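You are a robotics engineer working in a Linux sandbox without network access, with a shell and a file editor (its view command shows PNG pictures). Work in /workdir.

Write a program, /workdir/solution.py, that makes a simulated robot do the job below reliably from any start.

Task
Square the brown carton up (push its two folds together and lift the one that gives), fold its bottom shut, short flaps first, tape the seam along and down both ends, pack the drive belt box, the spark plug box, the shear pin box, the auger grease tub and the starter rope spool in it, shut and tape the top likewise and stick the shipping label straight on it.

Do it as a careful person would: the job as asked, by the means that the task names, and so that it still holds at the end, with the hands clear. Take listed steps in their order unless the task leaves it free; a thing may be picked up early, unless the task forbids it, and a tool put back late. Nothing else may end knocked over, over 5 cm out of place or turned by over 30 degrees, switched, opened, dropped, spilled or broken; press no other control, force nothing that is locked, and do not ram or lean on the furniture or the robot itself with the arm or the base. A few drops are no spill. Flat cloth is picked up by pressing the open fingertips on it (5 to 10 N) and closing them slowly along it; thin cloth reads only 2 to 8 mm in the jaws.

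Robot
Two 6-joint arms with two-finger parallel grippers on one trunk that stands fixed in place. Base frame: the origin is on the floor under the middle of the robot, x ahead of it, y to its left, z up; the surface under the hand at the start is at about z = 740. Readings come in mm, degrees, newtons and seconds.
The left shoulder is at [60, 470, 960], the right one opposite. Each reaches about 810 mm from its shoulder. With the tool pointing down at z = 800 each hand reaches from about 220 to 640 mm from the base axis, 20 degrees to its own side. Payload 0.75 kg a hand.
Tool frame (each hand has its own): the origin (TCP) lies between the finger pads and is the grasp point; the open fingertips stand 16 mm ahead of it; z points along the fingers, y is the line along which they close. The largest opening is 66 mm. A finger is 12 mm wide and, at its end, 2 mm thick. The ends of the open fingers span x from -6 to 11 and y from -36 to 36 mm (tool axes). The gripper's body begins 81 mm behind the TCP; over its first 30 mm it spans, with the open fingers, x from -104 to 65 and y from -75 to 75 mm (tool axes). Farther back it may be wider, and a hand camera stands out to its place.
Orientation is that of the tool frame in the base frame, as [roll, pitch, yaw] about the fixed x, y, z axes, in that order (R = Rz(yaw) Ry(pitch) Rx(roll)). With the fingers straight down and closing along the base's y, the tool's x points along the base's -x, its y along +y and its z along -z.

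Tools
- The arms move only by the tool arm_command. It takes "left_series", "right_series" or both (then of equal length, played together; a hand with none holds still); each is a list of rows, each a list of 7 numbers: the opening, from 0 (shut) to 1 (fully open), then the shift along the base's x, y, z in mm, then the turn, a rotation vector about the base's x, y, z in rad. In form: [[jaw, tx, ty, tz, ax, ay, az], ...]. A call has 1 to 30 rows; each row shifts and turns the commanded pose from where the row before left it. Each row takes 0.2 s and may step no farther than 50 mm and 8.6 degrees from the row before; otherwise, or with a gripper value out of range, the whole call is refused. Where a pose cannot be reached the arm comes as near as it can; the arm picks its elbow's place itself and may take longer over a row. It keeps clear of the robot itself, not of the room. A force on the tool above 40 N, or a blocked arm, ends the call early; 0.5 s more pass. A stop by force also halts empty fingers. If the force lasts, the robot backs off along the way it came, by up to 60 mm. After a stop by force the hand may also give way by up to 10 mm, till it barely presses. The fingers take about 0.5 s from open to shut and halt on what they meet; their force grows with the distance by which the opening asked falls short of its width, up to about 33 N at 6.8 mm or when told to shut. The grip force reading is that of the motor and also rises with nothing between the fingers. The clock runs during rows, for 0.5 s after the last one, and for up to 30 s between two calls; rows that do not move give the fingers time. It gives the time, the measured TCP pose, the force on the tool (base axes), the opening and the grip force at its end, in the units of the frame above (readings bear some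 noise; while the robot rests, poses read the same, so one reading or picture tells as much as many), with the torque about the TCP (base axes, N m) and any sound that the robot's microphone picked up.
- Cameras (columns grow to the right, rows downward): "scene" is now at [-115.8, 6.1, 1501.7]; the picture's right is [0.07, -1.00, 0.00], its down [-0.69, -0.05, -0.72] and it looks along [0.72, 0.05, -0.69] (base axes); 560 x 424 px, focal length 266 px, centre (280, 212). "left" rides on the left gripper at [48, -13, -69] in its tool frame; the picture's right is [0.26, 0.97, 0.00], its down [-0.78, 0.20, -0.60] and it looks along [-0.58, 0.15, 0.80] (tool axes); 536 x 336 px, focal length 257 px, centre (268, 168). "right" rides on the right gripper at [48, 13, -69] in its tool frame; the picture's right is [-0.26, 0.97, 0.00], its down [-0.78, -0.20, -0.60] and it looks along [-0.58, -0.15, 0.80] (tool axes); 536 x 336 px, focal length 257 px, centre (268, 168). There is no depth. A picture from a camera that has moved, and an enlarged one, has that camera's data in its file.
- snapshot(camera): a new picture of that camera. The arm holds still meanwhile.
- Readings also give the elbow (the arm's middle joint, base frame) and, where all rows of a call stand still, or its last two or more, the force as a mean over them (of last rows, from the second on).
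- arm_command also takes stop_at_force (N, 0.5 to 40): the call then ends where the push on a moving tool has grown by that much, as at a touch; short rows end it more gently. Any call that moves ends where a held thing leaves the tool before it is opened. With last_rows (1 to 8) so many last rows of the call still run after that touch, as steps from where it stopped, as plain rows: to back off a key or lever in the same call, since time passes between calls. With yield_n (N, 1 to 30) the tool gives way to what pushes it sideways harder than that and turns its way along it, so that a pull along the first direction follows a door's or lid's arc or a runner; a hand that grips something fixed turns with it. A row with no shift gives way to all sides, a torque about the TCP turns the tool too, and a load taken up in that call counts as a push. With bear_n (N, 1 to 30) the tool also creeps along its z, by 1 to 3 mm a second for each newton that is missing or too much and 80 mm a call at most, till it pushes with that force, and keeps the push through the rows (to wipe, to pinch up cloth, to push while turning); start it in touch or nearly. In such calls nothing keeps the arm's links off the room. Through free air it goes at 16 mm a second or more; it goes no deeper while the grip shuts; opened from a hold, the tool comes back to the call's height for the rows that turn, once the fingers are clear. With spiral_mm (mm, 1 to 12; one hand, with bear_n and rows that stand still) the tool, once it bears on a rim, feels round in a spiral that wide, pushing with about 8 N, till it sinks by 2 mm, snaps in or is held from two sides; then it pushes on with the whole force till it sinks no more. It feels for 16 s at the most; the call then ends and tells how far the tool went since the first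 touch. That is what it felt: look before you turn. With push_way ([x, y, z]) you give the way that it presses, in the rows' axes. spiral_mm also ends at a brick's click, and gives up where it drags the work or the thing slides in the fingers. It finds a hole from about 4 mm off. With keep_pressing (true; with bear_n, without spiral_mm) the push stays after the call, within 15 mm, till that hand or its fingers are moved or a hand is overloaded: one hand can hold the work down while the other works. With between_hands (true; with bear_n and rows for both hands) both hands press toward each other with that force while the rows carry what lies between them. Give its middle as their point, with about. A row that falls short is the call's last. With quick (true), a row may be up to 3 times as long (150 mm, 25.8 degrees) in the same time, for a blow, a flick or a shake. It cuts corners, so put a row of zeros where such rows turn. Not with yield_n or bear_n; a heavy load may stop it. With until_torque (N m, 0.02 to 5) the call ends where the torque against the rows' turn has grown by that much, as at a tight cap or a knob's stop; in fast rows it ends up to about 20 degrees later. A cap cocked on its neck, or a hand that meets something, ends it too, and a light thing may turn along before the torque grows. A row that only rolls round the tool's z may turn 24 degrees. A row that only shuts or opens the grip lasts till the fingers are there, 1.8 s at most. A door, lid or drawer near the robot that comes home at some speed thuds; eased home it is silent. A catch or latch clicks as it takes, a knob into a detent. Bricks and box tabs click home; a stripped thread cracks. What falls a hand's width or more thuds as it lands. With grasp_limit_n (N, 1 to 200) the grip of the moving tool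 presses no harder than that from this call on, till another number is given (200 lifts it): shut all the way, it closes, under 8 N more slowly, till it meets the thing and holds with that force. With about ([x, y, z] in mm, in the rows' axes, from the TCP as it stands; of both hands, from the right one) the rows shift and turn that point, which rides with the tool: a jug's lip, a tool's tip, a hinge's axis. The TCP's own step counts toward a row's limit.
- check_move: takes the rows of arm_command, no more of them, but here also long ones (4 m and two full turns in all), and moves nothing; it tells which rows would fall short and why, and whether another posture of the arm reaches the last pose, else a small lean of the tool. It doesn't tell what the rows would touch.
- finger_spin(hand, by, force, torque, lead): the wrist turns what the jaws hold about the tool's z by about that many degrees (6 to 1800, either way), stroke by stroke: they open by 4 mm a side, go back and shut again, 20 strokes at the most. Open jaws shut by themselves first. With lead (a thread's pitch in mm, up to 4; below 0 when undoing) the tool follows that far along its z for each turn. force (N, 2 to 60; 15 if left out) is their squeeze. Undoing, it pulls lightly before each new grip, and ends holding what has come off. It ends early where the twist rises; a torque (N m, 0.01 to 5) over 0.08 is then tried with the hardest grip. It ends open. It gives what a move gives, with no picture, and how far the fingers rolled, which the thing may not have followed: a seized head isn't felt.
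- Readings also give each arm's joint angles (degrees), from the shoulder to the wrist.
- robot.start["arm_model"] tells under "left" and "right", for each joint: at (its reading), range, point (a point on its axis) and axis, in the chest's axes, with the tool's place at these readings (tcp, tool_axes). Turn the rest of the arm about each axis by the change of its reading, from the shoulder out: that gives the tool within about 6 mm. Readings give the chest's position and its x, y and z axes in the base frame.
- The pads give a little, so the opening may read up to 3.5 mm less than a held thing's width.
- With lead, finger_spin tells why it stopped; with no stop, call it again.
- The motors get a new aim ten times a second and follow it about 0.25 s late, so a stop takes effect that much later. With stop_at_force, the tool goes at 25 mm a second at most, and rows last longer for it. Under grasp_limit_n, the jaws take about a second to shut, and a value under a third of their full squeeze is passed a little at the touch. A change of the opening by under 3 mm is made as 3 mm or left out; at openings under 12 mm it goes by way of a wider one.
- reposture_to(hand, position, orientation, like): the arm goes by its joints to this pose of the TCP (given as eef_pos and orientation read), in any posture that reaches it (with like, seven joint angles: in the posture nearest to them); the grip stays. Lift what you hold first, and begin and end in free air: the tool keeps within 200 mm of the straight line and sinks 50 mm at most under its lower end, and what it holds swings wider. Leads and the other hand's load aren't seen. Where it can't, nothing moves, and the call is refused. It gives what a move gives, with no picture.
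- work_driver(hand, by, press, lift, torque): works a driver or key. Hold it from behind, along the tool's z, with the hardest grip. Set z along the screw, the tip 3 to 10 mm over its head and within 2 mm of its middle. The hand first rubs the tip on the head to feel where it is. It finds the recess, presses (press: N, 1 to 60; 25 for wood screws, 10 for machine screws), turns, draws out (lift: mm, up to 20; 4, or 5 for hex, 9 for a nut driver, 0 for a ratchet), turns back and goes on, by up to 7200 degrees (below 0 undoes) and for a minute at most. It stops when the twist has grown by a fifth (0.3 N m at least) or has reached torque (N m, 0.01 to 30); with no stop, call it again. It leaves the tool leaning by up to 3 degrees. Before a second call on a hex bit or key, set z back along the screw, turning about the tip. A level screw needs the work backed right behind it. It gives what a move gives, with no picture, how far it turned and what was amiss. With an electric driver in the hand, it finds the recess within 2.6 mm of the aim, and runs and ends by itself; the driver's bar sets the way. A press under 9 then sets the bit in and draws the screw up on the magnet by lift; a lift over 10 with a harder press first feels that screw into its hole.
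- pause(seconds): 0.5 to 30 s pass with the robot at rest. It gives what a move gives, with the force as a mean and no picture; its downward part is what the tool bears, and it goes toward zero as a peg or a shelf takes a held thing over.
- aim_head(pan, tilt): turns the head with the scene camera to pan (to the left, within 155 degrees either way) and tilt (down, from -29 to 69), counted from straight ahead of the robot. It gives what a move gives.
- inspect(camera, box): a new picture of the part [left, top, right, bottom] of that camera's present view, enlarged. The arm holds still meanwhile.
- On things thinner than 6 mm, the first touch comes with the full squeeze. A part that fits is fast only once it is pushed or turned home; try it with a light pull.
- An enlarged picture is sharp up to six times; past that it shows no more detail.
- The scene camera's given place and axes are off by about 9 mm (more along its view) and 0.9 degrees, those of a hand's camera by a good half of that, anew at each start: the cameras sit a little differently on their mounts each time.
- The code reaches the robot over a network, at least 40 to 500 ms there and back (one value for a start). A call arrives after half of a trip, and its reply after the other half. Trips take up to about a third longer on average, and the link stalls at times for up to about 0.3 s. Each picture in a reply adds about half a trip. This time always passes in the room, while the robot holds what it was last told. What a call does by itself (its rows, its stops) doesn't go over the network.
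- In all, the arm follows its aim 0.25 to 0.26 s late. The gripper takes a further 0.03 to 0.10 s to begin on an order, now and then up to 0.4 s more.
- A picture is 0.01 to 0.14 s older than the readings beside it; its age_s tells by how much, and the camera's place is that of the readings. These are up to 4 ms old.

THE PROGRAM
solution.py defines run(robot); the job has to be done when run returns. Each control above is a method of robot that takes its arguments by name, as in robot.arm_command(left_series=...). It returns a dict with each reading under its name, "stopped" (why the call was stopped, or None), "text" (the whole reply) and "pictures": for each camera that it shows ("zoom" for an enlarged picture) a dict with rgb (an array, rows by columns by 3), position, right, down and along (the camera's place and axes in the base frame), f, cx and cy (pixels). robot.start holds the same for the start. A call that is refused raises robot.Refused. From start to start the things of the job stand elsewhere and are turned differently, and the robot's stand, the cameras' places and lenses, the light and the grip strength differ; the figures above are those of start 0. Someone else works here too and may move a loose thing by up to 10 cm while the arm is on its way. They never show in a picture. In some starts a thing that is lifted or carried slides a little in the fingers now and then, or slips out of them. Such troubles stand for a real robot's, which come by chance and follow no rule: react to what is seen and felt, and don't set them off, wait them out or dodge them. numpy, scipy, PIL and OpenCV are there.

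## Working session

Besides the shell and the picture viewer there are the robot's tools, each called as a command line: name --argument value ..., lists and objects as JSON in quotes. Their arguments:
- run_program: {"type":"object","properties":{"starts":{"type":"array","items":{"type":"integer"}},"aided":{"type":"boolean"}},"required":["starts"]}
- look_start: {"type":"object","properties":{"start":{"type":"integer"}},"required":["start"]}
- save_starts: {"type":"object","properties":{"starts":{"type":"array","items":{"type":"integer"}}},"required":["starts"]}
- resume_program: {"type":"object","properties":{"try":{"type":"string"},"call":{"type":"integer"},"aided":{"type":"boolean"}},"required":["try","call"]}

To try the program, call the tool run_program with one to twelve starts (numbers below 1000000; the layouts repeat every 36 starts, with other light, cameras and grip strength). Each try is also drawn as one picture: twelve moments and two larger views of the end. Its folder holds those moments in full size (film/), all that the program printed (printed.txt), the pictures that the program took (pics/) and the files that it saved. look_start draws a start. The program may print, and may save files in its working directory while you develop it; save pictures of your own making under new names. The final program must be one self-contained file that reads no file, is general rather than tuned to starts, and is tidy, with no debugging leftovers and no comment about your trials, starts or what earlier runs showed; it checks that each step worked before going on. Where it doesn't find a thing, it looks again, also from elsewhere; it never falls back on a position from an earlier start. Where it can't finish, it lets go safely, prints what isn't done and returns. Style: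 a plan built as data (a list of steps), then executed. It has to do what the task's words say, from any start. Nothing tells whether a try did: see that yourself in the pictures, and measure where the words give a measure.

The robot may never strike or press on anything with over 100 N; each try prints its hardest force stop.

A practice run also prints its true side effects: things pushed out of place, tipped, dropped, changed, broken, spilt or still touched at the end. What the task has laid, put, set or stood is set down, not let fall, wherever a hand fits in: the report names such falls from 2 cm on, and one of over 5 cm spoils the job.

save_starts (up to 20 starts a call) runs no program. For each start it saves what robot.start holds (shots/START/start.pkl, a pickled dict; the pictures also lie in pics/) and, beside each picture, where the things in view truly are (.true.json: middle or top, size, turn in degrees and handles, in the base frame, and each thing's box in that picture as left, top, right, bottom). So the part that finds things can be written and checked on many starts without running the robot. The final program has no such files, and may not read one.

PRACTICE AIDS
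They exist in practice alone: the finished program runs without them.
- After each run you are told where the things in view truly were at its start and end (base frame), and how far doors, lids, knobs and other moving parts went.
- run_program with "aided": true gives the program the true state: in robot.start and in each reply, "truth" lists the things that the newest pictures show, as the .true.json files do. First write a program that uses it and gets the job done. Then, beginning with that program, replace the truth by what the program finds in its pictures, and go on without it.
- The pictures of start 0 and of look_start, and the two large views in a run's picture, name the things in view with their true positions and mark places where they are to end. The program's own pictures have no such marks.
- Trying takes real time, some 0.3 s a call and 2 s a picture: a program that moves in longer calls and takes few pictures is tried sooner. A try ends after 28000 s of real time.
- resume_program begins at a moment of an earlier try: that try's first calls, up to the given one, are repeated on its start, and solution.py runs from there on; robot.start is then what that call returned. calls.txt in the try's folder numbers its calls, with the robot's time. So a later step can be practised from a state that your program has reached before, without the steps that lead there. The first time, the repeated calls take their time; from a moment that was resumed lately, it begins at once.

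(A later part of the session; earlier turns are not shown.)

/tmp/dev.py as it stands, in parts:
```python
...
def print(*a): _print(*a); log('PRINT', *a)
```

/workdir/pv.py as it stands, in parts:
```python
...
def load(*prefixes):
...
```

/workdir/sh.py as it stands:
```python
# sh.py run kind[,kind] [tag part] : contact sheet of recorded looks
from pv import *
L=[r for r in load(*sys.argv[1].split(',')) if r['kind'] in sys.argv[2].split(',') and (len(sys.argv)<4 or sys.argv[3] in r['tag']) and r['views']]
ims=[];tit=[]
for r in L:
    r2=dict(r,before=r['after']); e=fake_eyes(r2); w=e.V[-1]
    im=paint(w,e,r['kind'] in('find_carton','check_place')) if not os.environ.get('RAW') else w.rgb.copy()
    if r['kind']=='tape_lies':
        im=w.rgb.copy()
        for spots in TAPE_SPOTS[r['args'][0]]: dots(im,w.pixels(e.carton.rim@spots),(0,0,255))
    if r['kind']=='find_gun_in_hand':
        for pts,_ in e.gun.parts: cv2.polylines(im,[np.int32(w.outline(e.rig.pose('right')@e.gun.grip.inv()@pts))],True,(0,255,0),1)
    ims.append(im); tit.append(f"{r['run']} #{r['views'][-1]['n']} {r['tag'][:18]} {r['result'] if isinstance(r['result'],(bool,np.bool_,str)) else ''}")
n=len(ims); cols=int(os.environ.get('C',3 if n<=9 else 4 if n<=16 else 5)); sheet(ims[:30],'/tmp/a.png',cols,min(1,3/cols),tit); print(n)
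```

run_program --starts '[83,38,40,37]' --aided true

```text
start 83: the program ran to its end; ended at 1144 s after 589 calls; force stops 0; side effects: none; picture: runs/089_start83/film.png
truly, at the start (base frame, mm): brown carton middle [453.0, 62.0, 742.0], turned -85.0 degrees; drive belt box middle [654.0, 186.0, 753.0], turned -36.0 degrees; brown carton inside top [409.0, 59.0, 818.0], turned -85.0 degrees; spark plug box middle [360.0, 354.0, 752.0], turned -71.0 degrees; shear pin box middle [667.0, 321.0, 754.0], turned 45.0 degrees; auger grease tub middle [438.0, 286.0, 758.0], turned 108.0 degrees; starter rope spool middle [523.0, 357.0, 755.0], turned -30.0 degrees; shipping label middle [703.0, -266.0, 815.0], turned -95.0 degrees; brown carton back bottom flap middle [376.0, -94.0, 751.0], turned to 0.0 degrees (shut 90.0, open 0.0); brown carton front bottom flap middle [365.0, 55.0, 742.0], turned to 0.0 degrees (shut 90.0, open 0.0); brown carton left bottom flap middle [366.0, 90.0, 748.0], turned to 0.0 degrees (shut 90.0, open 0.0); brown carton back wall middle [465.0, -87.0, 751.0], turned to 178.0 degrees (shut 90.0, open 0.0); brown carton left wall middle [450.0, 97.0, 748.0], turned to 2.0 degrees (shut 90.0, open 0.0); brown carton back top flap middle [553.0, -80.0, 751.0], turned to 0.0 degrees (shut 90.0, open 0.0); brown carton front top flap middle [542.0, 69.0, 742.0], turned to 0.0 degrees (shut 90.0, open 0.0); brown carton left top flap middle [535.0, 104.0, 748.0], turned to 0.0 degrees (shut 90.0, open 0.0)
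truly, at the end (base frame, mm): brown carton middle [351.0, -132.0, 792.0], turned 152.0 degrees; starter rope spool middle [306.0, -61.0, 762.0], turned -41.0 degrees; shipping label middle [396.0, -38.0, 845.0], turned -118.0 degrees; red tape gun middle [456.0, -396.0, 769.0], turned 20.0 degrees; brown carton front top flap middle [369.0, -98.0, 843.0], turned to 90.1 degrees (shut 90.0, open 0.0); brown carton left top flap middle [451.0, -99.0, 839.0], turned to 90.0 degrees (shut 90.0, open 0.0); brown carton left wall middle [485.0, -116.0, 792.0], turned to 89.0 degrees (shut 90.0, open 0.0)
truly, parts that move: brown carton back bottom flap turns from 90 (shut) to 0 (open) degrees: 0 at the start, -38.7 to 90.3 on the way, 90 at the end; brown carton front bottom flap turns from 90 (shut) to 0 (open) degrees: 0 at the start, -41.5 to 90.4 on the way, 90 at the end; brown carton left bottom flap turns from 90 (shut) to 0 (open) degrees: 0 at the start, 0 to 144.9 on the way, 89.7 at the end; brown carton back wall turns from 90 (shut) to 0 (open) degrees: 178 at the start, 45 to 178 on the way, 91 at the end; brown carton left wall turns from 90 (shut) to 0 (open) degrees: 2 at the start, 2 to 135 on the way, 89 at the end; brown carton back top flap turns from 90 (shut) to 0 (open) degrees: 0 at the start, -39.7 to 90.3 on the way, 90.3 at the end; brown carton front top flap turns from 90 (shut) to 0 (open) degrees: 0 at the start, -37.8 to 90.3 on the way, 90.1 at the end; brown carton left top flap turns from 90 (shut) to 0 (open) degrees: 0 at the start, 0 to 142.2 on the way, 90 at the end
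Trouble as I pack the spark plug box: the spark plug box seems to have been moved.
ALL DONE

start 38: the program ran to its end; ended at 732 s after 400 calls; force stops 1, the hardest at 40 N; side effects: none; picture: runs/089_start38/film.png
truly, at the start (base frame, mm): drive belt box middle [479.0, 335.0, 753.0], turned 58.0 degrees; brown carton inside top [239.0, 85.0, 818.0], turned -89.0 degrees; spark plug box middle [261.0, 391.0, 752.0], turned 124.0 degrees; shear pin box middle [369.0, 271.0, 754.0], turned 32.0 degrees; auger grease tub middle [611.0, 334.0, 758.0], turned -3.0 degrees; starter rope spool middle [494.0, 72.0, 755.0], turned -51.0 degrees; shipping label middle [514.0, -250.0, 815.0], turned -78.0 degrees; brown carton back top flap middle [375.0, -63.0, 751.0], turned to 0.0 degrees (shut 90.0, open 0.0); brown carton back wall middle [286.0, -65.0, 751.0], turned to 178.0 degrees (shut 90.0, open 0.0); brown carton front top flap middle [373.0, 87.0, 742.0], turned to 0.0 degrees (shut 90.0, open 0.0); brown carton left top flap middle [368.0, 122.0, 748.0], turned to 0.0 degrees (shut 90.0, open 0.0); brown carton left wall middle [283.0, 120.0, 748.0], turned to 2.0 degrees (shut 90.0, open 0.0); brown carton back bottom flap middle [197.0, -66.0, 751.0], turned to 0.0 degrees (shut 90.0, open 0.0); brown carton left bottom flap middle [198.0, 119.0, 748.0], turned to 0.0 degrees (shut 90.0, open 0.0); label feeder middle [539.0, -244.0, 777.0], turned -78.0 degrees
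truly, at the end (base frame, mm): brown carton middle [405.0, 146.0, 866.0], turned 133.0 degrees; drive belt box middle [430.0, 541.0, 753.0], turned 11.0 degrees; brown carton inside top [349.0, 93.0, 911.0], turned 133.0 degrees; spark plug box middle [261.0, 391.0, 752.0], turned 124.0 degrees; shear pin box middle [430.0, 425.0, 754.0], turned -7.0 degrees; auger grease tub middle [567.0, 541.0, 758.0], turned 26.0 degrees; starter rope spool middle [297.0, 543.0, 755.0], turned -114.0 degrees; shipping label middle [514.0, -250.0, 815.0], turned -78.0 degrees; red tape gun middle [505.0, -443.0, 769.0], turned 15.0 degrees; brown carton right bottom flap middle [295.0, 148.0, 912.0], turned to 91.7 degrees (shut 90.0, open 0.0); brown carton right wall middle [270.0, 177.0, 866.0], turned to 87.4 degrees (shut 90.0, open 0.0); brown carton front bottom flap middle [377.0, 120.0, 917.0], turned to 90.3 degrees (shut 90.0, open 0.0); brown carton right top flap middle [271.0, 177.0, 782.0], turned to -0.0 degrees (shut 90.0, open 0.0); label feeder middle [539.0, -244.0, 777.0], turned -78.0 degrees; brown carton back bottom flap middle [317.0, 72.0, 917.0], turned to 90.3 degrees (shut 90.0, open 0.0); brown carton front top flap middle [405.0, 145.0, 778.0], turned to 1.4 degrees (shut 90.0, open 0.0)
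truly, parts that move: brown carton back top flap turns from 90 (shut) to 0 (open) degrees: 0 at the start, -1.1 to 3.1 on the way, -0.6 at the end; brown carton back wall turns from 90 (shut) to 0 (open) degrees: 178 at the start, 45 to 178 on the way, 92.6 at the end; brown carton front top flap turns from 90 (shut) to 0 (open) degrees: 0 at the start, 0 to 1.6 on the way, 1.4 at the end; brown carton left top flap turns from 90 (shut) to 0 (open) degrees: 0 at the start, 0 to 0 on the way, 0 at the end; brown carton left wall turns from 90 (shut) to 0 (open) degrees: 2 at the start, 2 to 135 on the way, 87.4 at the end; brown carton back bottom flap turns from 90 (shut) to 0 (open) degrees: 0 at the start, -39.3 to 90.4 on the way, 90.3 at the end; brown carton left bottom flap turns from 90 (shut) to 0 (open) degrees: 0 at the start, 0 to 143.1 on the way, 90.3 at the end; brown carton right top flap turns from 90 (shut) to 0 (open) degrees: -0 at the start, -0 to -0 on the way, -0 at the end
Trouble as I make room for the carton: no good can be reached.
Trouble as I tape the bottom from one end: the tape has not taken all along.
Trouble as I tape the bottom from one end: the tape has not taken all along.
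Trouble as I tape the bottom from one end: the tape has not taken all along.
Trouble as I tape the bottom from one end: a move ended early: stopped in row 1 (right hand): the arm was blocked; the commanded pose is now the measured one.
Trouble as I draw back: a move ended early: stopped in row 4 (right hand): the force on the tool passed its limit at 40 N (the readings are from after the stop); the commanded pose is now the measured one.
NOT DONE tape the bottom from one end

start 40: the program ran to its end; ended at 1211 s after 599 calls; force stops 0; side effects: none; picture: runs/089_start40/film.png
truly, at the start (base frame, mm): drive belt box middle [598.0, 80.0, 753.0], turned 106.0 degrees; brown carton inside top [260.0, -76.0, 818.0], turned -90.0 degrees; spark plug box middle [296.0, 107.0, 752.0], turned 86.0 degrees; shear pin box middle [365.0, 388.0, 754.0], turned 153.0 degrees; auger grease tub middle [277.0, 198.0, 758.0], turned -98.0 degrees; starter rope spool middle [487.0, 181.0, 755.0], turned -157.0 degrees; shipping label middle [609.0, -373.0, 815.0], turned -105.0 degrees; brown carton left wall middle [304.0, -41.0, 748.0], turned to 2.0 degrees (shut 90.0, open 0.0); brown carton left top flap middle [389.0, -41.0, 748.0], turned to 0.0 degrees (shut 90.0, open 0.0); brown carton front top flap middle [393.0, -76.0, 742.0], turned to 0.0 degrees (shut 90.0, open 0.0); brown carton back wall middle [305.0, -226.0, 751.0], turned to 178.0 degrees (shut 90.0, open 0.0); brown carton left bottom flap middle [219.0, -41.0, 748.0], turned to 0.0 degrees (shut 90.0, open 0.0); brown carton back top flap middle [394.0, -226.0, 751.0], turned to 0.0 degrees (shut 90.0, open 0.0); brown carton back bottom flap middle [216.0, -226.0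, 751.0], turned to 0.0 degrees (shut 90.0, open 0.0)
truly, at the end (base frame, mm): brown carton middle [355.0, -139.0, 792.0], turned 151.0 degrees; starter rope spool middle [310.0, -66.0, 762.0], turned -138.0 degrees; shipping label middle [402.0, -41.0, 845.0], turned -119.0 degrees; red tape gun middle [375.0, -473.0, 769.0], turned 5.0 degrees; label feeder middle [634.0, -380.0, 777.0], turned -105.0 degrees; brown carton front top flap middle [373.0, -105.0, 843.0], turned to 90.0 degrees (shut 90.0, open 0.0); brown carton left top flap middle [454.0, -107.0, 839.0], turned to 90.0 degrees (shut 90.0, open 0.0); brown carton left wall middle [488.0, -124.0, 792.0], turned to 88.4 degrees (shut 90.0, open 0.0)
truly, parts that move: brown carton left wall turns from 90 (shut) to 0 (open) degrees: 2 at the start, 2 to 135 on the way, 88.4 at the end; brown carton left top flap turns from 90 (shut) to 0 (open) degrees: 0 at the start, 0 to 145.3 on the way, 90 at the end; brown carton front top flap turns from 90 (shut) to 0 (open) degrees: 0 at the start, -39.7 to 90.2 on the way, 90 at the end; brown carton back wall turns from 90 (shut) to 0 (open) degrees: 178 at the start, 45 to 178 on the way, 91.6 at the end; brown carton left bottom flap turns from 90 (shut) to 0 (open) degrees: 0 at the start, 0 to 145 on the way, 89.7 at the end; brown carton back top flap turns from 90 (shut) to 0 (open) degrees: 0 at the start, -38.9 to 90.4 on the way, 90.3 at the end; brown carton back bottom flap turns from 90 (shut) to 0 (open) degrees: 0 at the start, -40 to 90.3 on the way, 90 at the end; brown carton front bottom flap turns from 90 (shut) to 0 (open) degrees: 0 at the start, -39 to 90.3 on the way, 90 at the end
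Trouble as I make room for the carton: the drive belt box seems to have been moved.
Trouble as I pack the spark plug box: the spark plug box seems to have been moved.
ALL DONE

start 37: the program ran to its end; ended at 292 s after 191 calls; force stops 0; side effects: none; picture: runs/089_start37/film.png
truly, at the start (base frame, mm): brown carton middle [420.0, -30.0, 742.0], turned -90.0 degrees; drive belt box middle [629.0, 228.0, 753.0], turned 94.0 degrees; brown carton inside top [375.0, -30.0, 818.0], turned -90.0 degrees; spark plug box middle [302.0, 290.0, 752.0], turned 116.0 degrees; shear pin box middle [448.0, 153.0, 754.0], turned 47.0 degrees; auger grease tub middle [603.0, 82.0, 758.0], turned -11.0 degrees; starter rope spool middle [474.0, 320.0, 755.0], turned 6.0 degrees; shipping label middle [565.0, -375.0, 815.0], turned -90.0 degrees; brown carton back bottom flap middle [331.0, -180.0, 751.0], turned to 0.0 degrees (shut 90.0, open 0.0); brown carton back wall middle [420.0, -180.0, 751.0], turned to 178.0 degrees (shut 90.0, open 0.0); brown carton front bottom flap middle [331.0, -30.0, 742.0], turned to 0.0 degrees (shut 90.0, open 0.0); brown carton left bottom flap middle [335.0, 5.0, 748.0], turned to 0.0 degrees (shut 90.0, open 0.0); brown carton left wall middle [420.0, 5.0, 748.0], turned to 2.0 degrees (shut 90.0, open 0.0); brown carton back top flap middle [509.0, -180.0, 751.0], turned to 0.0 degrees (shut 90.0, open 0.0); brown carton front top flap middle [509.0, -30.0, 742.0], turned to 0.0 degrees (shut 90.0, open 0.0); brown carton left top flap middle [505.0, 5.0, 748.0], turned to 0.0 degrees (shut 90.0, open 0.0)
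truly, at the end (base frame, mm): brown carton middle [420.0, -30.0, 742.0], turned -90.0 degrees; drive belt box middle [761.0, 265.0, 753.0], turned 99.0 degrees; brown carton inside top [375.0, -30.0, 818.0], turned -90.0 degrees; spark plug box middle [548.0, 547.0, 752.0], turned -172.0 degrees; shear pin box middle [307.0, 546.0, 754.0], turned 19.0 degrees; auger grease tub middle [398.0, 457.0, 758.0], turned -173.0 degrees; starter rope spool middle [432.0, 550.0, 755.0], turned 38.0 degrees; shipping label middle [565.0, -375.0, 815.0], turned -90.0 degrees; red tape gun middle [424.0, -516.0, 769.0], turned 10.0 degrees; label feeder middle [591.0, -375.0, 777.0], turned -90.0 degrees; brown carton right wall middle [420.0, -215.0, 744.0], turned to 2.0 degrees (shut 90.0, open 0.0); brown carton back bottom flap middle [331.0, -180.0, 751.0], turned to 0.0 degrees (shut 90.0, open 0.0); brown carton back wall middle [420.0, -180.0, 751.0], turned to 178.0 degrees (shut 90.0, open 0.0); brown carton back top flap middle [509.0, -180.0, 751.0], turned to 0.0 degrees (shut 90.0, open 0.0)
truly, parts that move: brown carton back bottom flap turns from 90 (shut) to 0 (open) degrees: 0 at the start, 0 to 0 on the way, 0 at the end; brown carton back wall turns from 90 (shut) to 0 (open) degrees: 178 at the start, 178 to 178 on the way, 178 at the end; brown carton front bottom flap turns from 90 (shut) to 0 (open) degrees: 0 at the start, 0 to 0 on the way, 0 at the end; brown carton left bottom flap turns from 90 (shut) to 0 (open) degrees: 0 at the start, 0 to 0 on the way, 0 at the end; brown carton left wall turns from 90 (shut) to 0 (open) degrees: 2 at the start, 2 to 2 on the way, 2 at the end; brown carton back top flap turns from 90 (shut) to 0 (open)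 degrees: 0 at the start, 0 to 0 on the way, 0 at the end; brown carton front top flap turns from 90 (shut) to 0 (open) degrees: 0 at the start, 0 to 0 on the way, 0 at the end; brown carton left top flap turns from 90 (shut) to 0 (open) degrees: 0 at the start, 0 to 0 on the way, 0 at the end
Trouble as I make room for the carton: the jaws have missed the drive belt box.
Trouble as I make room for the carton: the jaws have missed the drive belt box.
Trouble as I make room for the carton: the drive belt box seems to have been moved.
Trouble as I make room for the carton: the jaws have missed the drive belt box.
Trouble as I make room for the carton: no good can be reached.
Trouble as I make room for the carton: no good can be reached.
Trouble as I make room for the carton: no good can be reached.
Trouble as I make room for the carton: no good can be reached.
Trouble as I make room for the carton: no good can be reached.
Trouble as I make room for the carton: no good can be reached.
NOT DONE make room for the carton
```

```bash
cd /workdir; grep -v "find #.*\(label\|tape gun\|grease\|spool\|shear\)" runs/089_start37/log.txt | sed -n 12,110p | cut -d'|' -f1,2 | cut -c1-150
```

```text
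   calibrate #37 20.1s  [array([-1.2, -0. , -0.1,  3.6,  1.1,  2.5]), array([ 0. ,  0. ,  0.1,  0. ,  0.5, -1.2])] [  3.6  -1.9 -14.8  -0.3  -0.5   0.
== 1 look over the bench #37 t71 real 165
   find_carton #40 2.3s  q 0.57 419 -105 746 m90 t2 up0.00 fl [0. 0. 0. 0.] | expected none 
   find #43 0.1s  q 0.94 0.95 -1.00 drive belt box 627 228 753 94 err -2 0 0 0 
   find #43 0.1s  q 0.82 0.43 -1.00 spark plug box 301 289 752 117 err -1 -1 0 1 
   find_everything #43 3.6s  leaflet 698 -66 740 0 true [789.0, -65.0, 873.0]
== 2 make room for the carton #43 t71 real 181
  #44 |l 467 320 827 e -1 3 3 F -6 2 0 w66 
  #45 |l 469 317 824 e 1 -1 0 F -3 1 2 w66 
   check_place #46 0.1s  Good starter rope spool 468 318 755 0 err -6 -2 0 0 
  #47 |l 467 319 784 e -1 1 0 F 2 -2 2 w66 
  #48 |l 466 317 747 e -2 -1 -2 F 3 -1 2 w66 
  #49 |l 466 317 746 e 0 0 -1 F 2 -1 8 w42 
  #50 |l 468 316 803 e 1 -1 -1 F -1 0 -4 w42 
  #51 |l 427 547 814 e 2 2 4 F 7 2 -2 w42 
  #52 |l 424 544 811 e -1 -1 1 F 4 1 0 w42 
  #53 |l 425 544 763 e 0 -1 -2 F 2 0 2 w42 
  #54 |l 424 545 751 e -1 0 1 F 2 0 1 w42 
  #55 |l 424 545 750 e 0 0 -1 F -1 -1 1 w58 
  #56 |l 425 545 810 e 0 0 0 F -2 0 -4 w58 
  #57 |l 356 445 1024 e -1 1 0 F 0 0 -4 w58 
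   find #60 0.0s  q 0.94 0.95 -1.00 drive belt box 627 228 753 94 err -2 0 0 0 
   find #60 0.1s  q 0.82 0.43 -1.00 spark plug box 301 289 752 117 err -1 -1 0 1 
  #61 |l 302 288 824 e 1 -2 0 F 2 -1 2 w55 
   check_place #62 0.1s  Good spark plug box 301 289 752 117 err -1 -1 0 1 
  #63 |l 298 291 783 e -3 2 -1 F 2 -1 3 w55 
  #64 |l 301 290 784 e 0 1 0 F -4 3 1 w55 
  #65 |l 301 288 751 e 0 -2 2 F 2 -2 2 w55 
  #66 |l 300 287 750 e -1 0 -1 F 0 0 5 w25 
  #67 |l 304 291 804 e 3 1 0 F -1 1 -4 w25 
  #68 |l 543 543 810 e -2 -2 0 F -8 0 0 w25 
  #69 |l 547 545 809 e 2 0 -1 F -6 0 0 w25 
  #70 |l 542 544 809 e -3 -1 -1 F 9 1 -2 w25 
  #71 |l 547 546 812 e 2 1 2 F -7 -1 -1 w25 
  #72 |l 543 544 808 e -2 -1 -2 F 2 0 1 w25 
  #73 |l 546 545 766 e 1 0 1 F 3 0 2 w25 
  #74 |l 546 546 751 e 1 1 1 F 2 1 6 w25 
  #75 |l 546 546 750 e 0 0 -1 F 2 -1 2 w36 
  #76 |l 546 545 814 e 1 0 4 F -1 0 -2 w36 
  #77 |l 357 444 1021 e 0 0 -3 F 5 0 2 w36 
   find #80 0.1s  q 0.94 0.95 -1.00 drive belt box 627 228 753 94 err -2 0 0 0 
   find #80 0.0s  q 0.83 -1.00 -1.00 spark plug box 545 547 752 10 err -3 0 0 2 
  #81 |l 618 223 828 e -3 -4 1 F -11 5 1 w66 
  #82 |l 624 229 825 e 3 2 -1 F -10 7 0 w66 
  #83 |l 621 229 826 e 0 2 0 F 12 -6 -1 w66 
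   check_place #84 0.1s  Good drive belt box 627 228 753 94 err -2 0 0 0 
  #85 |l 618 229 787 e -2 2 1 F 1 0 1 w66 
  #86 |l 621 227 787 e 1 0 0 F -4 3 1 w66 
  #87 |l 630 227 758 e 2 0 6 F -10 5 6 w66 
  #88 |l 632 228 755 e 2 1 -4 F 3 -2 1 w0 
  #89 |l 631 228 752 e -1 0 -2 F -4 2 1 w66 
PRINT Trouble as I make room for the carton: the jaws have missed the drive belt box.
  #90 |l 620 225 843 e -1 -3 2 F 3 -1 -3 w66 
  #91 |l 359 444 1022 e 3 0 -2 F 5 0 2 w66 
   find_carton #92 0.5s  q 0.57 418 -105 746 m90 t2 up0.00 fl [0. 0. 0. 0.] | expected 419 -105 746 m90 t2 up0.00 fl [0. 0. 0. 0.] 
   find #95 0.1s  q 0.94 0.94 -1.00 drive belt box 688 259 753 95 err -3 0 0 0 
   find #95 0.1s  q 0.83 -1.00 -1.00 spark plug box 545 547 752 9 err -3 0 0 2 
  #96 |l 673 270 825 e -5 3 -4 F -7 2 2 w66 
  #97 |l 679 266 828 e 1 0 0 F -9 3 1 w66 
   check_place #98 0.0s  Good drive belt box 688 259 753 95 err -3 0 0 0 
  #99 |l 675 267 791 e -1 -1 3 F 2 -1 2 w66 
  #100 |l 676 268 788 e 0 0 1 F 3 0 2 w66 
  #101 |l 690 258 757 e 1 1 0 F -10 3 2 w66 
  #102 |l 694 256 763 e 4 -2 6 F 2 -1 2 w0 
  #103 |l 693 256 761 e -1 0 -2 F -3 1 2 w66 
PRINT Trouble as I make room for the carton: the jaws have missed the drive belt box.
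  #104 |l 674 273 843 e -2 3 -3 F 10 -3 -2 w66 
  #105 |l 354 443 1023 e -3 -1 -1 F 4 -1 0 w66 
   find_carton #106 0.4s  q 0.57 418 -105 746 m90 t2 up0.00 fl [0. 0. 0. 0.] | expected 418 -105 746 m90 t2 up0.00 fl [0. 0. 0. 0.] 
   find #109 0.1s  q 0.95 0.94 -1.00 drive belt box 732 259 753 94 err -3 0 0 0 
   find #109 0.0s  q 0.83 -1.00 -1.00 spark plug box 545 547 752 9 err -3 0 0 1 
  #110 |l 720 273 820 e 0 -1 -1 F -9 2 2 w66 
   check_place #111 0.1s STUCK Good drive belt box 732 259 753 94 err -3 0 0 0 
PRINT Trouble as I make room for the carton: the drive belt box seems to have been moved.
  #112 |l 700 300 894 e 2 0 1 F 9 -1 -2 w66 
  #113 |l 356 443 1024 e 0 -1 0 F 5 1 1 w66 
   find_carton #114 0.3s  q 0.57 418 -106 746 m90 t2 up0.00 fl [0. 0. 0. 0.] | expected 418 -105 746 m90 t2 up0.00 fl [0. 0. 0. 0.] 
   find #117 0.1s  q 0.94 0.94 -1.00 drive belt box 732 259 753 94 err -3 0 0 0 
   find #117 0.0s  q 0.83 -1.00 -1.00 spark plug box 545 547 752 10 err -3 0 0 2 
  #118 |l 719 269 826 e 0 -1 0 F -11 1 2 w66 
   check_place #118 0.0s  Good drive belt box 732 259 753 94 err -3 0 0 0 
  #119 |l 716 274 783 e -1 2 -2 F 3 0 2 w66 
  #120 |l 716 273 782 e -1 0 -3 F -9 2 1 w66 
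  #121 |l 718 272 789 e 1 0 4 F -10 2 1 w66 
  #122 |l 716 272 781 e -2 0 -4 F 4 0 1 w66 
  #123 |l 735 255 763 e 2 -1 5 F -12 3 3 w66 
  #124 |l 737 252 767 e 2 -2 4 F -9 2 4 w0 
  #125 |l 736 252 765 e -1 -1 -2 F -2 1 2 w66 
PRINT Trouble as I make room for the carton: the jaws have missed the drive belt box.
  #126 |l 716 279 842 e 1 6 -2 F 11 -3 -1 w66 
  #127 |l 355 442 1026 e -1 -2 2 F 4 -2 2 w66 
   find_carton #128 0.3s  q 0.57 418 -105 746 m90 t2 up0.00 fl [0. 0. 0. 0.] | expected 418 -106 746 m90 t2 up0.00 fl [0. 0. 0. 0.] 
   find #131 0.0s  q 0.95 0.95 -1.00 drive belt box 759 265 753 99 err -2 0 0 0 
   find #131 0.0s  q 0.83 -1.00 -1.00 spark plug box 545 546 752 9 err -3 -1 0 2 
  #132 |l 444 154 823 e -3 2 -1 F -6 5 0 w66 
  #133 |l 448 151 824 e 2 -1 0 F -6 5 -1 w66 
   check_place #134 0.0s  Good shear pin box 447 152 754 45 err -1 -1 0 -2 
  #135 |l 447 153 784 e 0 1 0 F 1 -1 2 w66 
  #136 |l 447 151 749 e 0 0 0 F 0 0 2 w66 
```

```bash
cd /workdir; python3 gt.py 089_start38; grep -n "tape_lies\|PRINT\|find_carton\|!!\|^==" runs/089_start38/log.txt | sed -n '/take the tape/,$p' | cut -c1-200; python3 sh.py 089_start38 tape_lies
```

```text
tape the bottom from one end
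230 roller -172 5 16 bel -174 3 17 lean 53 droop 55 F 6 10 -6 rim -4 3 0 
231 roller -169 -4 19 bel -171 -5 20 lean 54 droop 55 F 6 11 -6 rim -4 3 0 
233 roller -168 -1 22 bel -171 -3 20 lean 55 droop 55 F 6 10 -6 rim -4 3 0 
234 roller -136 2 -33 bel -137 -1 -34 lean 61 droop 55 F -1 -2 -2 rim -4 3 0 
235 roller -126 2 -37 bel -126 -2 -32 lean 59 droop 54 F -14 -10 -5 rim -4 3 0 rip
236 roller -126 2 -34 bel -123 -1 -25 lean 57 droop 54 F -7 -1 -8 rim -4 3 0 
237 roller -126 3 -17 bel -123 0 -7 lean 57 droop 54 F -8 0 -9 rim -4 3 0 
238 roller -128 2 22 bel -123 -2 32 lean 50 droop 54 F 0 -1 -6 rim -4 3 0 rip
239 roller -103 -2 26 bel -97 -7 34 lean 38 droop 54 F 0 -1 -7 rim -4 3 0 
240 roller -89 3 14 bel -92 5 12 lean 39 droop 56 F -4 -10 4 rim -3 3 0 rip
241 roller -38 -2 15 bel -45 0 11 lean 30 droop 55 F 0 10 -3 rim -3 3 0 rip, rip, rip
242 roller 5 -4 14 bel -3 -4 10 lean 23 droop 55 F -2 7 1 rim -3 3 0 rip, rip
283 roller -172 -4 13 bel -174 -4 18 lean 52 droop 55 F 6 12 -7 rim -5 1 0 
284 roller -170 -3 12 bel -171 -2 18 lean 53 droop 55 F -8 -14 -3 rim -5 1 0 
285 roller -168 -3 15 bel -170 0 21 lean 53 droop 55 F -7 -12 -3 rim -5 1 0 
287 roller -168 0 24 bel -170 -2 23 lean 55 droop 55 F 6 12 -7 rim -5 1 0 
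288 roller -138 5 -34 bel -140 1 -35 lean 61 droop 55 F -2 -2 -3 rim -5 1 0 
289 roller -126 5 -36 bel -126 -1 -32 lean 59 droop 54 F -14 -9 -4 rim -5 1 0 rip
290 roller -126 4 -36 bel -124 -2 -26 lean 57 droop 54 F -7 1 -7 rim -5 1 0 
291 roller -127 3 -19 bel -123 -3 -5 lean 56 droop 54 F -5 0 -7 rim -5 1 0 
292 roller -126 -1 21 bel -122 -6 32 lean 51 droop 54 F 1 0 -7 rim -4 1 0 rip
293 roller -102 1 29 bel -98 -5 36 lean 37 droop 54 F 0 0 -7 rim -4 1 0 
294 roller -87 10 14 bel -91 5 11 lean 39 droop 54 F -3 -11 4 rim -4 1 0 rip
295 roller -40 4 14 bel -47 1 10 lean 29 droop 55 F -1 10 -4 rim -4 1 0 rip, rip
296 roller 8 2 14 bel -3 -2 8 lean 24 droop 54 F -2 4 2 rim -4 1 0 rip, rip
334 roller -167 -1 16 bel -169 1 19 lean 53 droop 54 F 6 12 -7 rim -5 2 0 
336 roller -170 -2 17 bel -172 -2 18 lean 54 droop 54 F -1 -2 -1 rim -5 2 0 
337 roller -137 -5 -31 bel -140 -3 -31 lean 61 droop 54 F -2 0 -3 rim -5 2 0 
338 roller -127 -4 -36 bel -126 -3 -32 lean 59 droop 54 F -12 -8 -5 rim -5 2 0 rip
339 roller -127 -2 -35 bel -124 -1 -25 lean 56 droop 54 F -6 -2 -8 rim -5 1 0 
340 roller -126 -2 -19 bel -124 -1 -8 lean 56 droop 54 F -6 1 -9 rim -5 1 0 
341 roller -127 -3 20 bel -123 -4 31 lean 50 droop 54 F 0 0 -8 rim -5 1 0 rip
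342 roller -104 -3 28 bel -97 -3 37 lean 37 droop 54 F -1 0 -7 rim -5 1 0 
343 roller -87 1 14 bel -92 2 11 lean 39 droop 54 F -3 -9 5 rim -5 1 0 rip
344 roller -43 -1 14 bel -49 0 11 lean 27 droop 54 F 0 7 -9 rim -5 1 0 rip, rip
345 roller 8 -5 14 bel 1 -5 11 lean 23 droop 54 F -2 10 -1 rim -5 1 0 rip, rip
386 roller -171 -2 17 bel -174 -4 17 lean 54 droop 54 F 5 9 -6 rim -5 0 0 
387 roller -169 0 3 bel -170 -1 6 lean 54 droop 55 F -11 -19 -4 rim -4 0 0 
388 roller -166 1 0 bel -169 0 0 lean 56 droop 55 F -16 -28 -5 rim -4 0 0 
389 roller -168 1 -5 bel -170 0 -4 lean 55 droop 55 F -2 -5 -3 rim -5 0 0 
390 roller -168 2 -6 bel -170 1 -4 lean 55 droop 54 F -1 1 -4 rim -5 0 0 
391 roller -182 44 -69 bel -185 45 -70 lean 55 droop 55 F 6 9 -3 rim -5 0 0 
213:== 12 take the tape gun #209 t378 real 826
224:== 13 tape the bottom from one end #221 t403 real 869
251:   find_carton #248 1.4s  q 0.66 346 97 916 m134 t88 up1.00 fl [90. 87. 90. 87.] | expected 348 96 916 m133 t88 up1.00 fl [90. 90. 90. 90.] | true 347 93 917 m133 t87 up1.00 fl [92. 90. nan 90.]
252:   tape_lies #249 0.1s  True
253:PRINT Trouble as I tape the bottom from one end: the tape has not taken all along.
254:   find_carton #250 0.9s  q 0.66 346 96 916 m134 t88 up1.00 fl [90. 86. 90. 86.] | expected 346 97 916 m134 t88 up1.00 fl [90. 87. 90. 87.] | true 347 93 917 m133 t87 up1.00 fl [92. 90. nan 90.]
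308:   find_carton #302 0.7s  q 0.66 346 98 916 m134 t88 up1.00 fl [90. 83. 90. 86.] | expected 346 96 916 m134 t88 up1.00 fl [90. 90. 90. 90.] | true 347 95 917 m133 t87 up1.00 fl [92. 90. nan 90.]
309:   tape_lies #303 0.0s  True
310:PRINT Trouble as I tape the bottom from one end: the tape has not taken all along.
311:   find_carton #304 0.6s  q 0.65 346 98 916 m134 t88 up1.00 fl [90. 84. 90. 86.] | expected 346 98 916 m134 t88 up1.00 fl [90. 83. 90. 86.] | true 347 95 917 m133 t87 up1.00 fl [92. 90. nan 90.]
360:   find_carton #351 0.8s  q 0.65 345 100 916 m134 t88 up1.00 fl [90. 86. 90. 87.] | expected 346 98 916 m134 t88 up1.00 fl [90. 90. 90. 90.] | true 346 96 917 m133 t87 up1.00 fl [92. 90. nan 90.]
361:   tape_lies #352 0.0s  True
362:PRINT Trouble as I tape the bottom from one end: the tape has not taken all along.
363:   find_carton #353 0.8s  q 0.66 344 99 916 m134 t88 up1.00 fl [90. 84. 90. 87.] | expected 345 100 916 m134 t88 up1.00 fl [90. 86. 90. 87.] | true 346 96 917 m133 t87 up1.00 fl [92. 90. nan 90.]
401:   !! clock: 703.4 stopped in row 1 (right hand): the arm was blocked; the commanded pose is now the measured one
403:PRINT Trouble as I tape the bottom from one end: a move ended early: stopped in row 1 (right hand): the arm was blocked; the commanded pose is now the measured one.
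405:   !! clock: 706.2 stopped in row 4 (right hand): the force on the tool passed its limit at 40 N (the readings are from after the stop); the commanded pose is now the measured one
407:PRINT Trouble as I draw back: a move ended early: stopped in row 4 (right hand): the force on the tool passed its limit at 40 N (the readings are from after the stop); the commanded pose is now th
408:PRINT NOT DONE tape the bottom from one end
3
```

View /tmp/a.png

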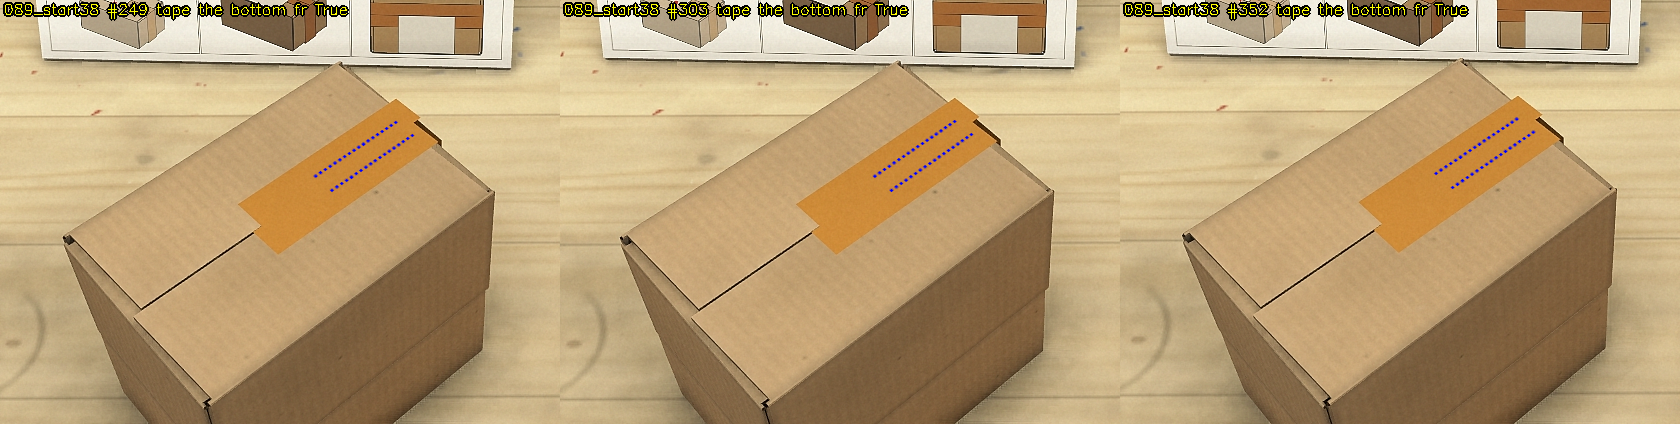

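```bash
cd /workdir; sed -n 385,410p runs/089_start38/log.txt | cut -c1-170; python3 - <<'EOF'
import pickle
H=pickle.load(open('/workdir/runs/089_start38/hist.pkl','rb'))
for n,name,tag,r in H:
    if 229<=n<=238 or 384<=n<=394: print(n,name,r.get('right_joint angles'),r.get('right_elbow'),r.get('left_joint angles'))
EOF
```

```text
  #371 |r 457 -469 753 e -1 0 0 F 1 0 1 w50 
  #372 |r 457 -469 753 e 0 0 0 F 1 0 4 w22 
  #374 |r 551 -446 917 e 1 -1 0 F -8 -1 -6 w22 
  #376 |r 548 -442 999 e -2 2 1 F 0 -1 -8 w22 
  #377 |r 356 -446 1023 e 0 -2 -1 F 5 -1 -1 w22 
   find_gun_in_hand #378 0.1s  [-206.2   33.5   -9.4] droop 55 roller err 7 2 0
   find_gun_in_hand #379 0.1s  [-206.2   33.5   -9.4] droop 55 roller err 6 1 -1
  #380 |l 317 135 991 e 4 3 -11 F 0 0 2 w66 
  #381 |l 311 130 1003 e -2 -1 2 F 2 -1 -2 w66 || 346 96 917 m133 t87 up1.00 fl [nan 90. 90. 90.] far [-0. -0. nan nan] 
   check_place #382 0.2s  Carton  
  #383 |l 314 130 923 e 1 -2 4 F -2 0 9 w66 || 346 95 917 m133 t87 up1.00 fl [92. 90. 90. 90.] far [-0. nan nan nan] 
  #384 |l 314 130 923 e 0 0 0 F 0 -1 21 w66 || 347 96 917 m133 t87 up1.00 fl [92. 90. 90. 90.] far [-0. nan nan nan] 
  #385 |l 314 130 923 e 0 1 -1 F 2 -5 30 w66 
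  #386 |r 604 -134 1022 e 4 0 -1 F -10 -2 -6 w22 
  #387 |r 602 -134 1007 e 1 1 -16 F 21 5 -4 w22 
  #388 |r 601 -135 998 e 1 0 -25 F 31 8 -5 w22 
   !! clock: 703.4 stopped in row 1 (right hand): the arm was blocked; the commanded pose is now the measured one
  #389 |r 602 -135 995 e 1 -1 -27 F 5 2 -3 w22 
PRINT Trouble as I tape the bottom from one end: a move ended early: stopped in row 1 (right hand): the arm was blocked; the commanded pose is now the measured one.
  #390 |l 304 130 1040 e 6 -17 33 F 0 -1 -3 w66 || 347 96 917 m133 t87 up1.00 fl [92. 90. 90. 90.] far [nan nan nan nan] 
   !! clock: 706.2 stopped in row 4 (right hand): the force on the tool passed its limit at 40 N (the readings are from after the stop); the commanded pose is now the mea
  #391 |l 337 180 1036 e -20 -264 12 F 0 0 0 w66 |r 587 -169 927 e 231 275 -97 F -11 -1 -3 w22 
PRINT Trouble as I draw back: a move ended early: stopped in row 4 (right hand): the force on the tool passed its limit at 40 N (the readings are from after the stop); th
PRINT NOT DONE tape the bottom from one end
  #393 |r 540 -451 984 e 3 -3 -5 F 8 0 -3 w22 
  #394 |r 469 -464 822 e 0 2 4 F 1 0 2 w22 
229 arm_command [4.8, -15.2, 0.0, 110.3, 0.1, 81.3, -0.4] [39.1, -472.0, 1264.9] [55.4, 0.6, 0.0, 119.2, -7.8, 29.6, 13.4]
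230 arm_command [13.4, 48.0, 0.0, 39.4, 59.2, 82.4, -15.4] [316.0, -409.0, 1116.1] [55.4, 0.6, 0.0, 119.3, -7.8, 29.6, 13.5]
231 arm_command [13.7, 49.7, 0.0, 36.6, 60.0, 82.4, -14.4] [320.1, -406.9, 1108.0] [55.4, 0.6, 0.0, 119.3, -7.8, 29.6, 13.5]
232 inspect None None None
233 arm_command [13.5, 50.4, 0.0, 35.4, 60.1, 83.6, -13.0] [322.1, -407.0, 1105.9] [55.4, 0.6, 0.0, 119.3, -7.8, 29.6, 13.5]
234 arm_command [14.6, 51.0, 0.0, 52.2, 68.5, 77.3, -25.3] [322.0, -402.1, 1102.1] [55.4, 0.6, 0.0, 119.3, -7.9, 29.6, 13.5]
235 arm_command [15.7, 49.0, 0.0, 55.6, 69.5, 75.5, -27.9] [316.2, -398.0, 1112.1] [55.4, 0.6, 0.0, 119.3, -7.9, 29.6, 13.5]
236 arm_command [16.2, 48.4, 0.0, 54.4, 68.7, 76.0, -27.3] [314.0, -397.0, 1115.1] [55.4, 0.6, 0.0, 119.3, -7.9, 29.6, 13.5]
237 arm_command [16.2, 47.2, 0.0, 53.2, 68.0, 76.9, -24.8] [310.0, -397.1, 1120.1] [55.4, 0.6, 0.0, 119.3, -7.9, 29.6, 13.5]
238 arm_command [17.8, 41.3, 0.0, 49.8, 60.8, 76.8, -16.6] [291.2, -396.0, 1146.0] [55.4, 0.6, 0.0, 119.3, -7.9, 29.6, 13.5]
384 arm_command [4.2, -15.5, 0.0, 110.8, -0.1, 80.8, -0.2] [37.0, -471.9, 1264.9] [56.3, -0.1, 0.0, 120.2, -9.9, 29.7, 17.4]
385 arm_command [4.2, -15.5, 0.0, 110.8, -0.1, 80.8, -0.2] [37.0, -471.9, 1264.9] [56.3, -0.1, 0.0, 120.2, -9.8, 29.7, 17.2]
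386 arm_command [14.4, 54.1, 0.0, 28.1, 58.9, 85.4, -11.0] [328.8, -401.1, 1088.0] [56.3, -0.2, 0.0, 120.3, -9.8, 29.6, 17.0]
387 arm_command [14.4, 53.4, 0.0, 32.2, 59.4, 84.3, -12.3] [327.8, -400.9, 1091.0] [56.3, -0.2, 0.0, 120.3, -9.8, 29.6, 17.0]
388 arm_command [14.4, 53.2, 0.0, 34.5, 59.7, 83.6, -12.7] [326.9, -400.9, 1092.0] [56.3, -0.2, 0.0, 120.3, -9.8, 29.6, 17.0]
389 arm_command [14.3, 53.2, 0.0, 34.8, 59.5, 83.4, -13.3] [327.0, -401.8, 1092.1] [56.2, -0.2, 0.0, 120.3, -9.7, 29.6, 16.9]
390 arm_command [14.3, 53.2, 0.0, 34.9, 59.4, 83.4, -13.3] [327.0, -401.8, 1092.1] [57.8, -11.3, 0.0, 110.7, -7.6, 45.1, 14.5]
391 arm_command [13.2, 51.0, 0.0, 46.8, 51.7, 82.5, -11.5] [322.9, -407.9, 1102.9] [49.6, -12.2, 0.0, 110.6, -6.3, 50.3, 11.6]
392 arm_command [2.4, 25.5, 0.0, 66.1, 1.4, 89.4, 160.7] [243.0, -461.9, 1205.1] [49.9, -12.2, 0.0, 110.6, -6.4, 50.1, 11.7]
393 arm_command [2.1, 25.1, 0.0, 66.4, -0.8, 90.2, 167.9] [241.0, -463.0, 1206.0] [49.9, -12.2, 0.0, 110.6, -6.4, 50.1, 11.7]
394 arm_command [0.1, 21.3, 0.0, 105.7, 0.3, 53.2, 165.7] [224.0, -469.9, 1217.9] [49.9, -12.2, 0.0, 110.6, -6.5, 50.1, 11.7]
```

View /workdir/runs/089_start38/film.png

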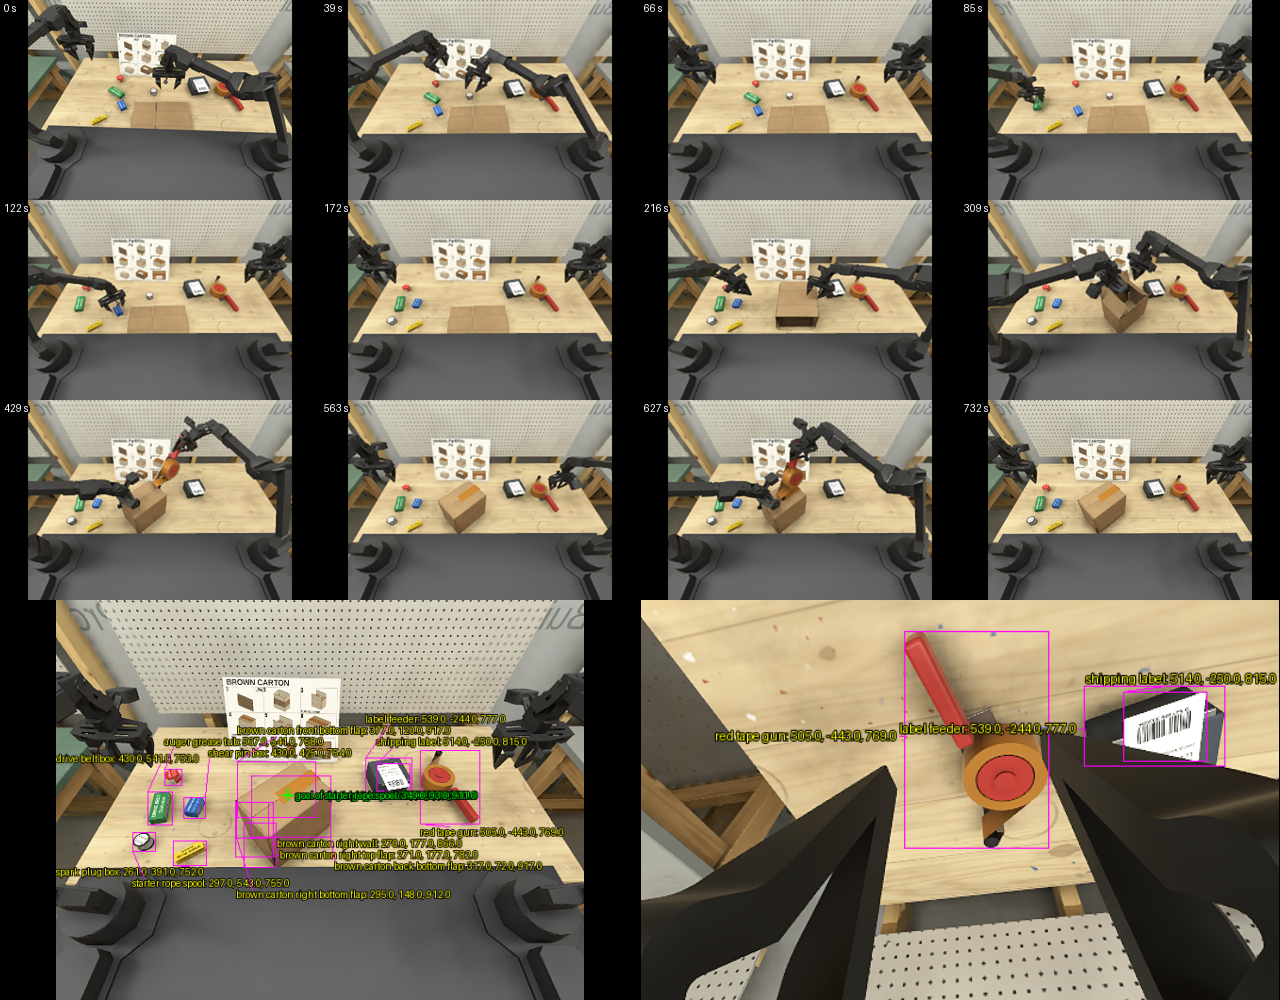

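```bash
cd /workdir; wc -l s2/*.py; cat mk.sh; ls runs | tail -12
```

```text
   275 s2/a_kin.py
   284 s2/b_rig.py
   396 s2/c_sight.py
   208 s2/d_things.py
    78 s2/e_eyes.py
   203 s2/f_find.py
   718 s2/g_job.py
    88 s2/h_plan.py
   167 s2/z_dev.py
  2417 total
#!/bin/bash
# [R=run dir prefix] mk.sh "dict(...)" : development build;  mk.sh final
cd /workdir
if [ "$1" = final ]; then cat s2/[a-h]_*.py > solution.py; else
{ cat s2/[a-h]_*.py; echo; echo "OPT = ${1:-dict()}"; cat s2/z_dev.py; [ -n "$X" ] && cat $X
if [ -n "$R" ]; then python3 -c "
import base64,zlib,glob
print('STATES =',repr(base64.b64encode(zlib.compress(open(glob.glob('runs/$R*/states.pkl')[0],'rb').read()))))"; fi; } > ${O:-solution.py}; fi
python3 -c "import ast;ast.parse(open('${O:-solution.py}').read())"
088_start37
088_start38
088_start40
088_start42
088_start79
088_start80
088_start82
088_start83
089_start37
089_start38
089_start40
089_start83
```

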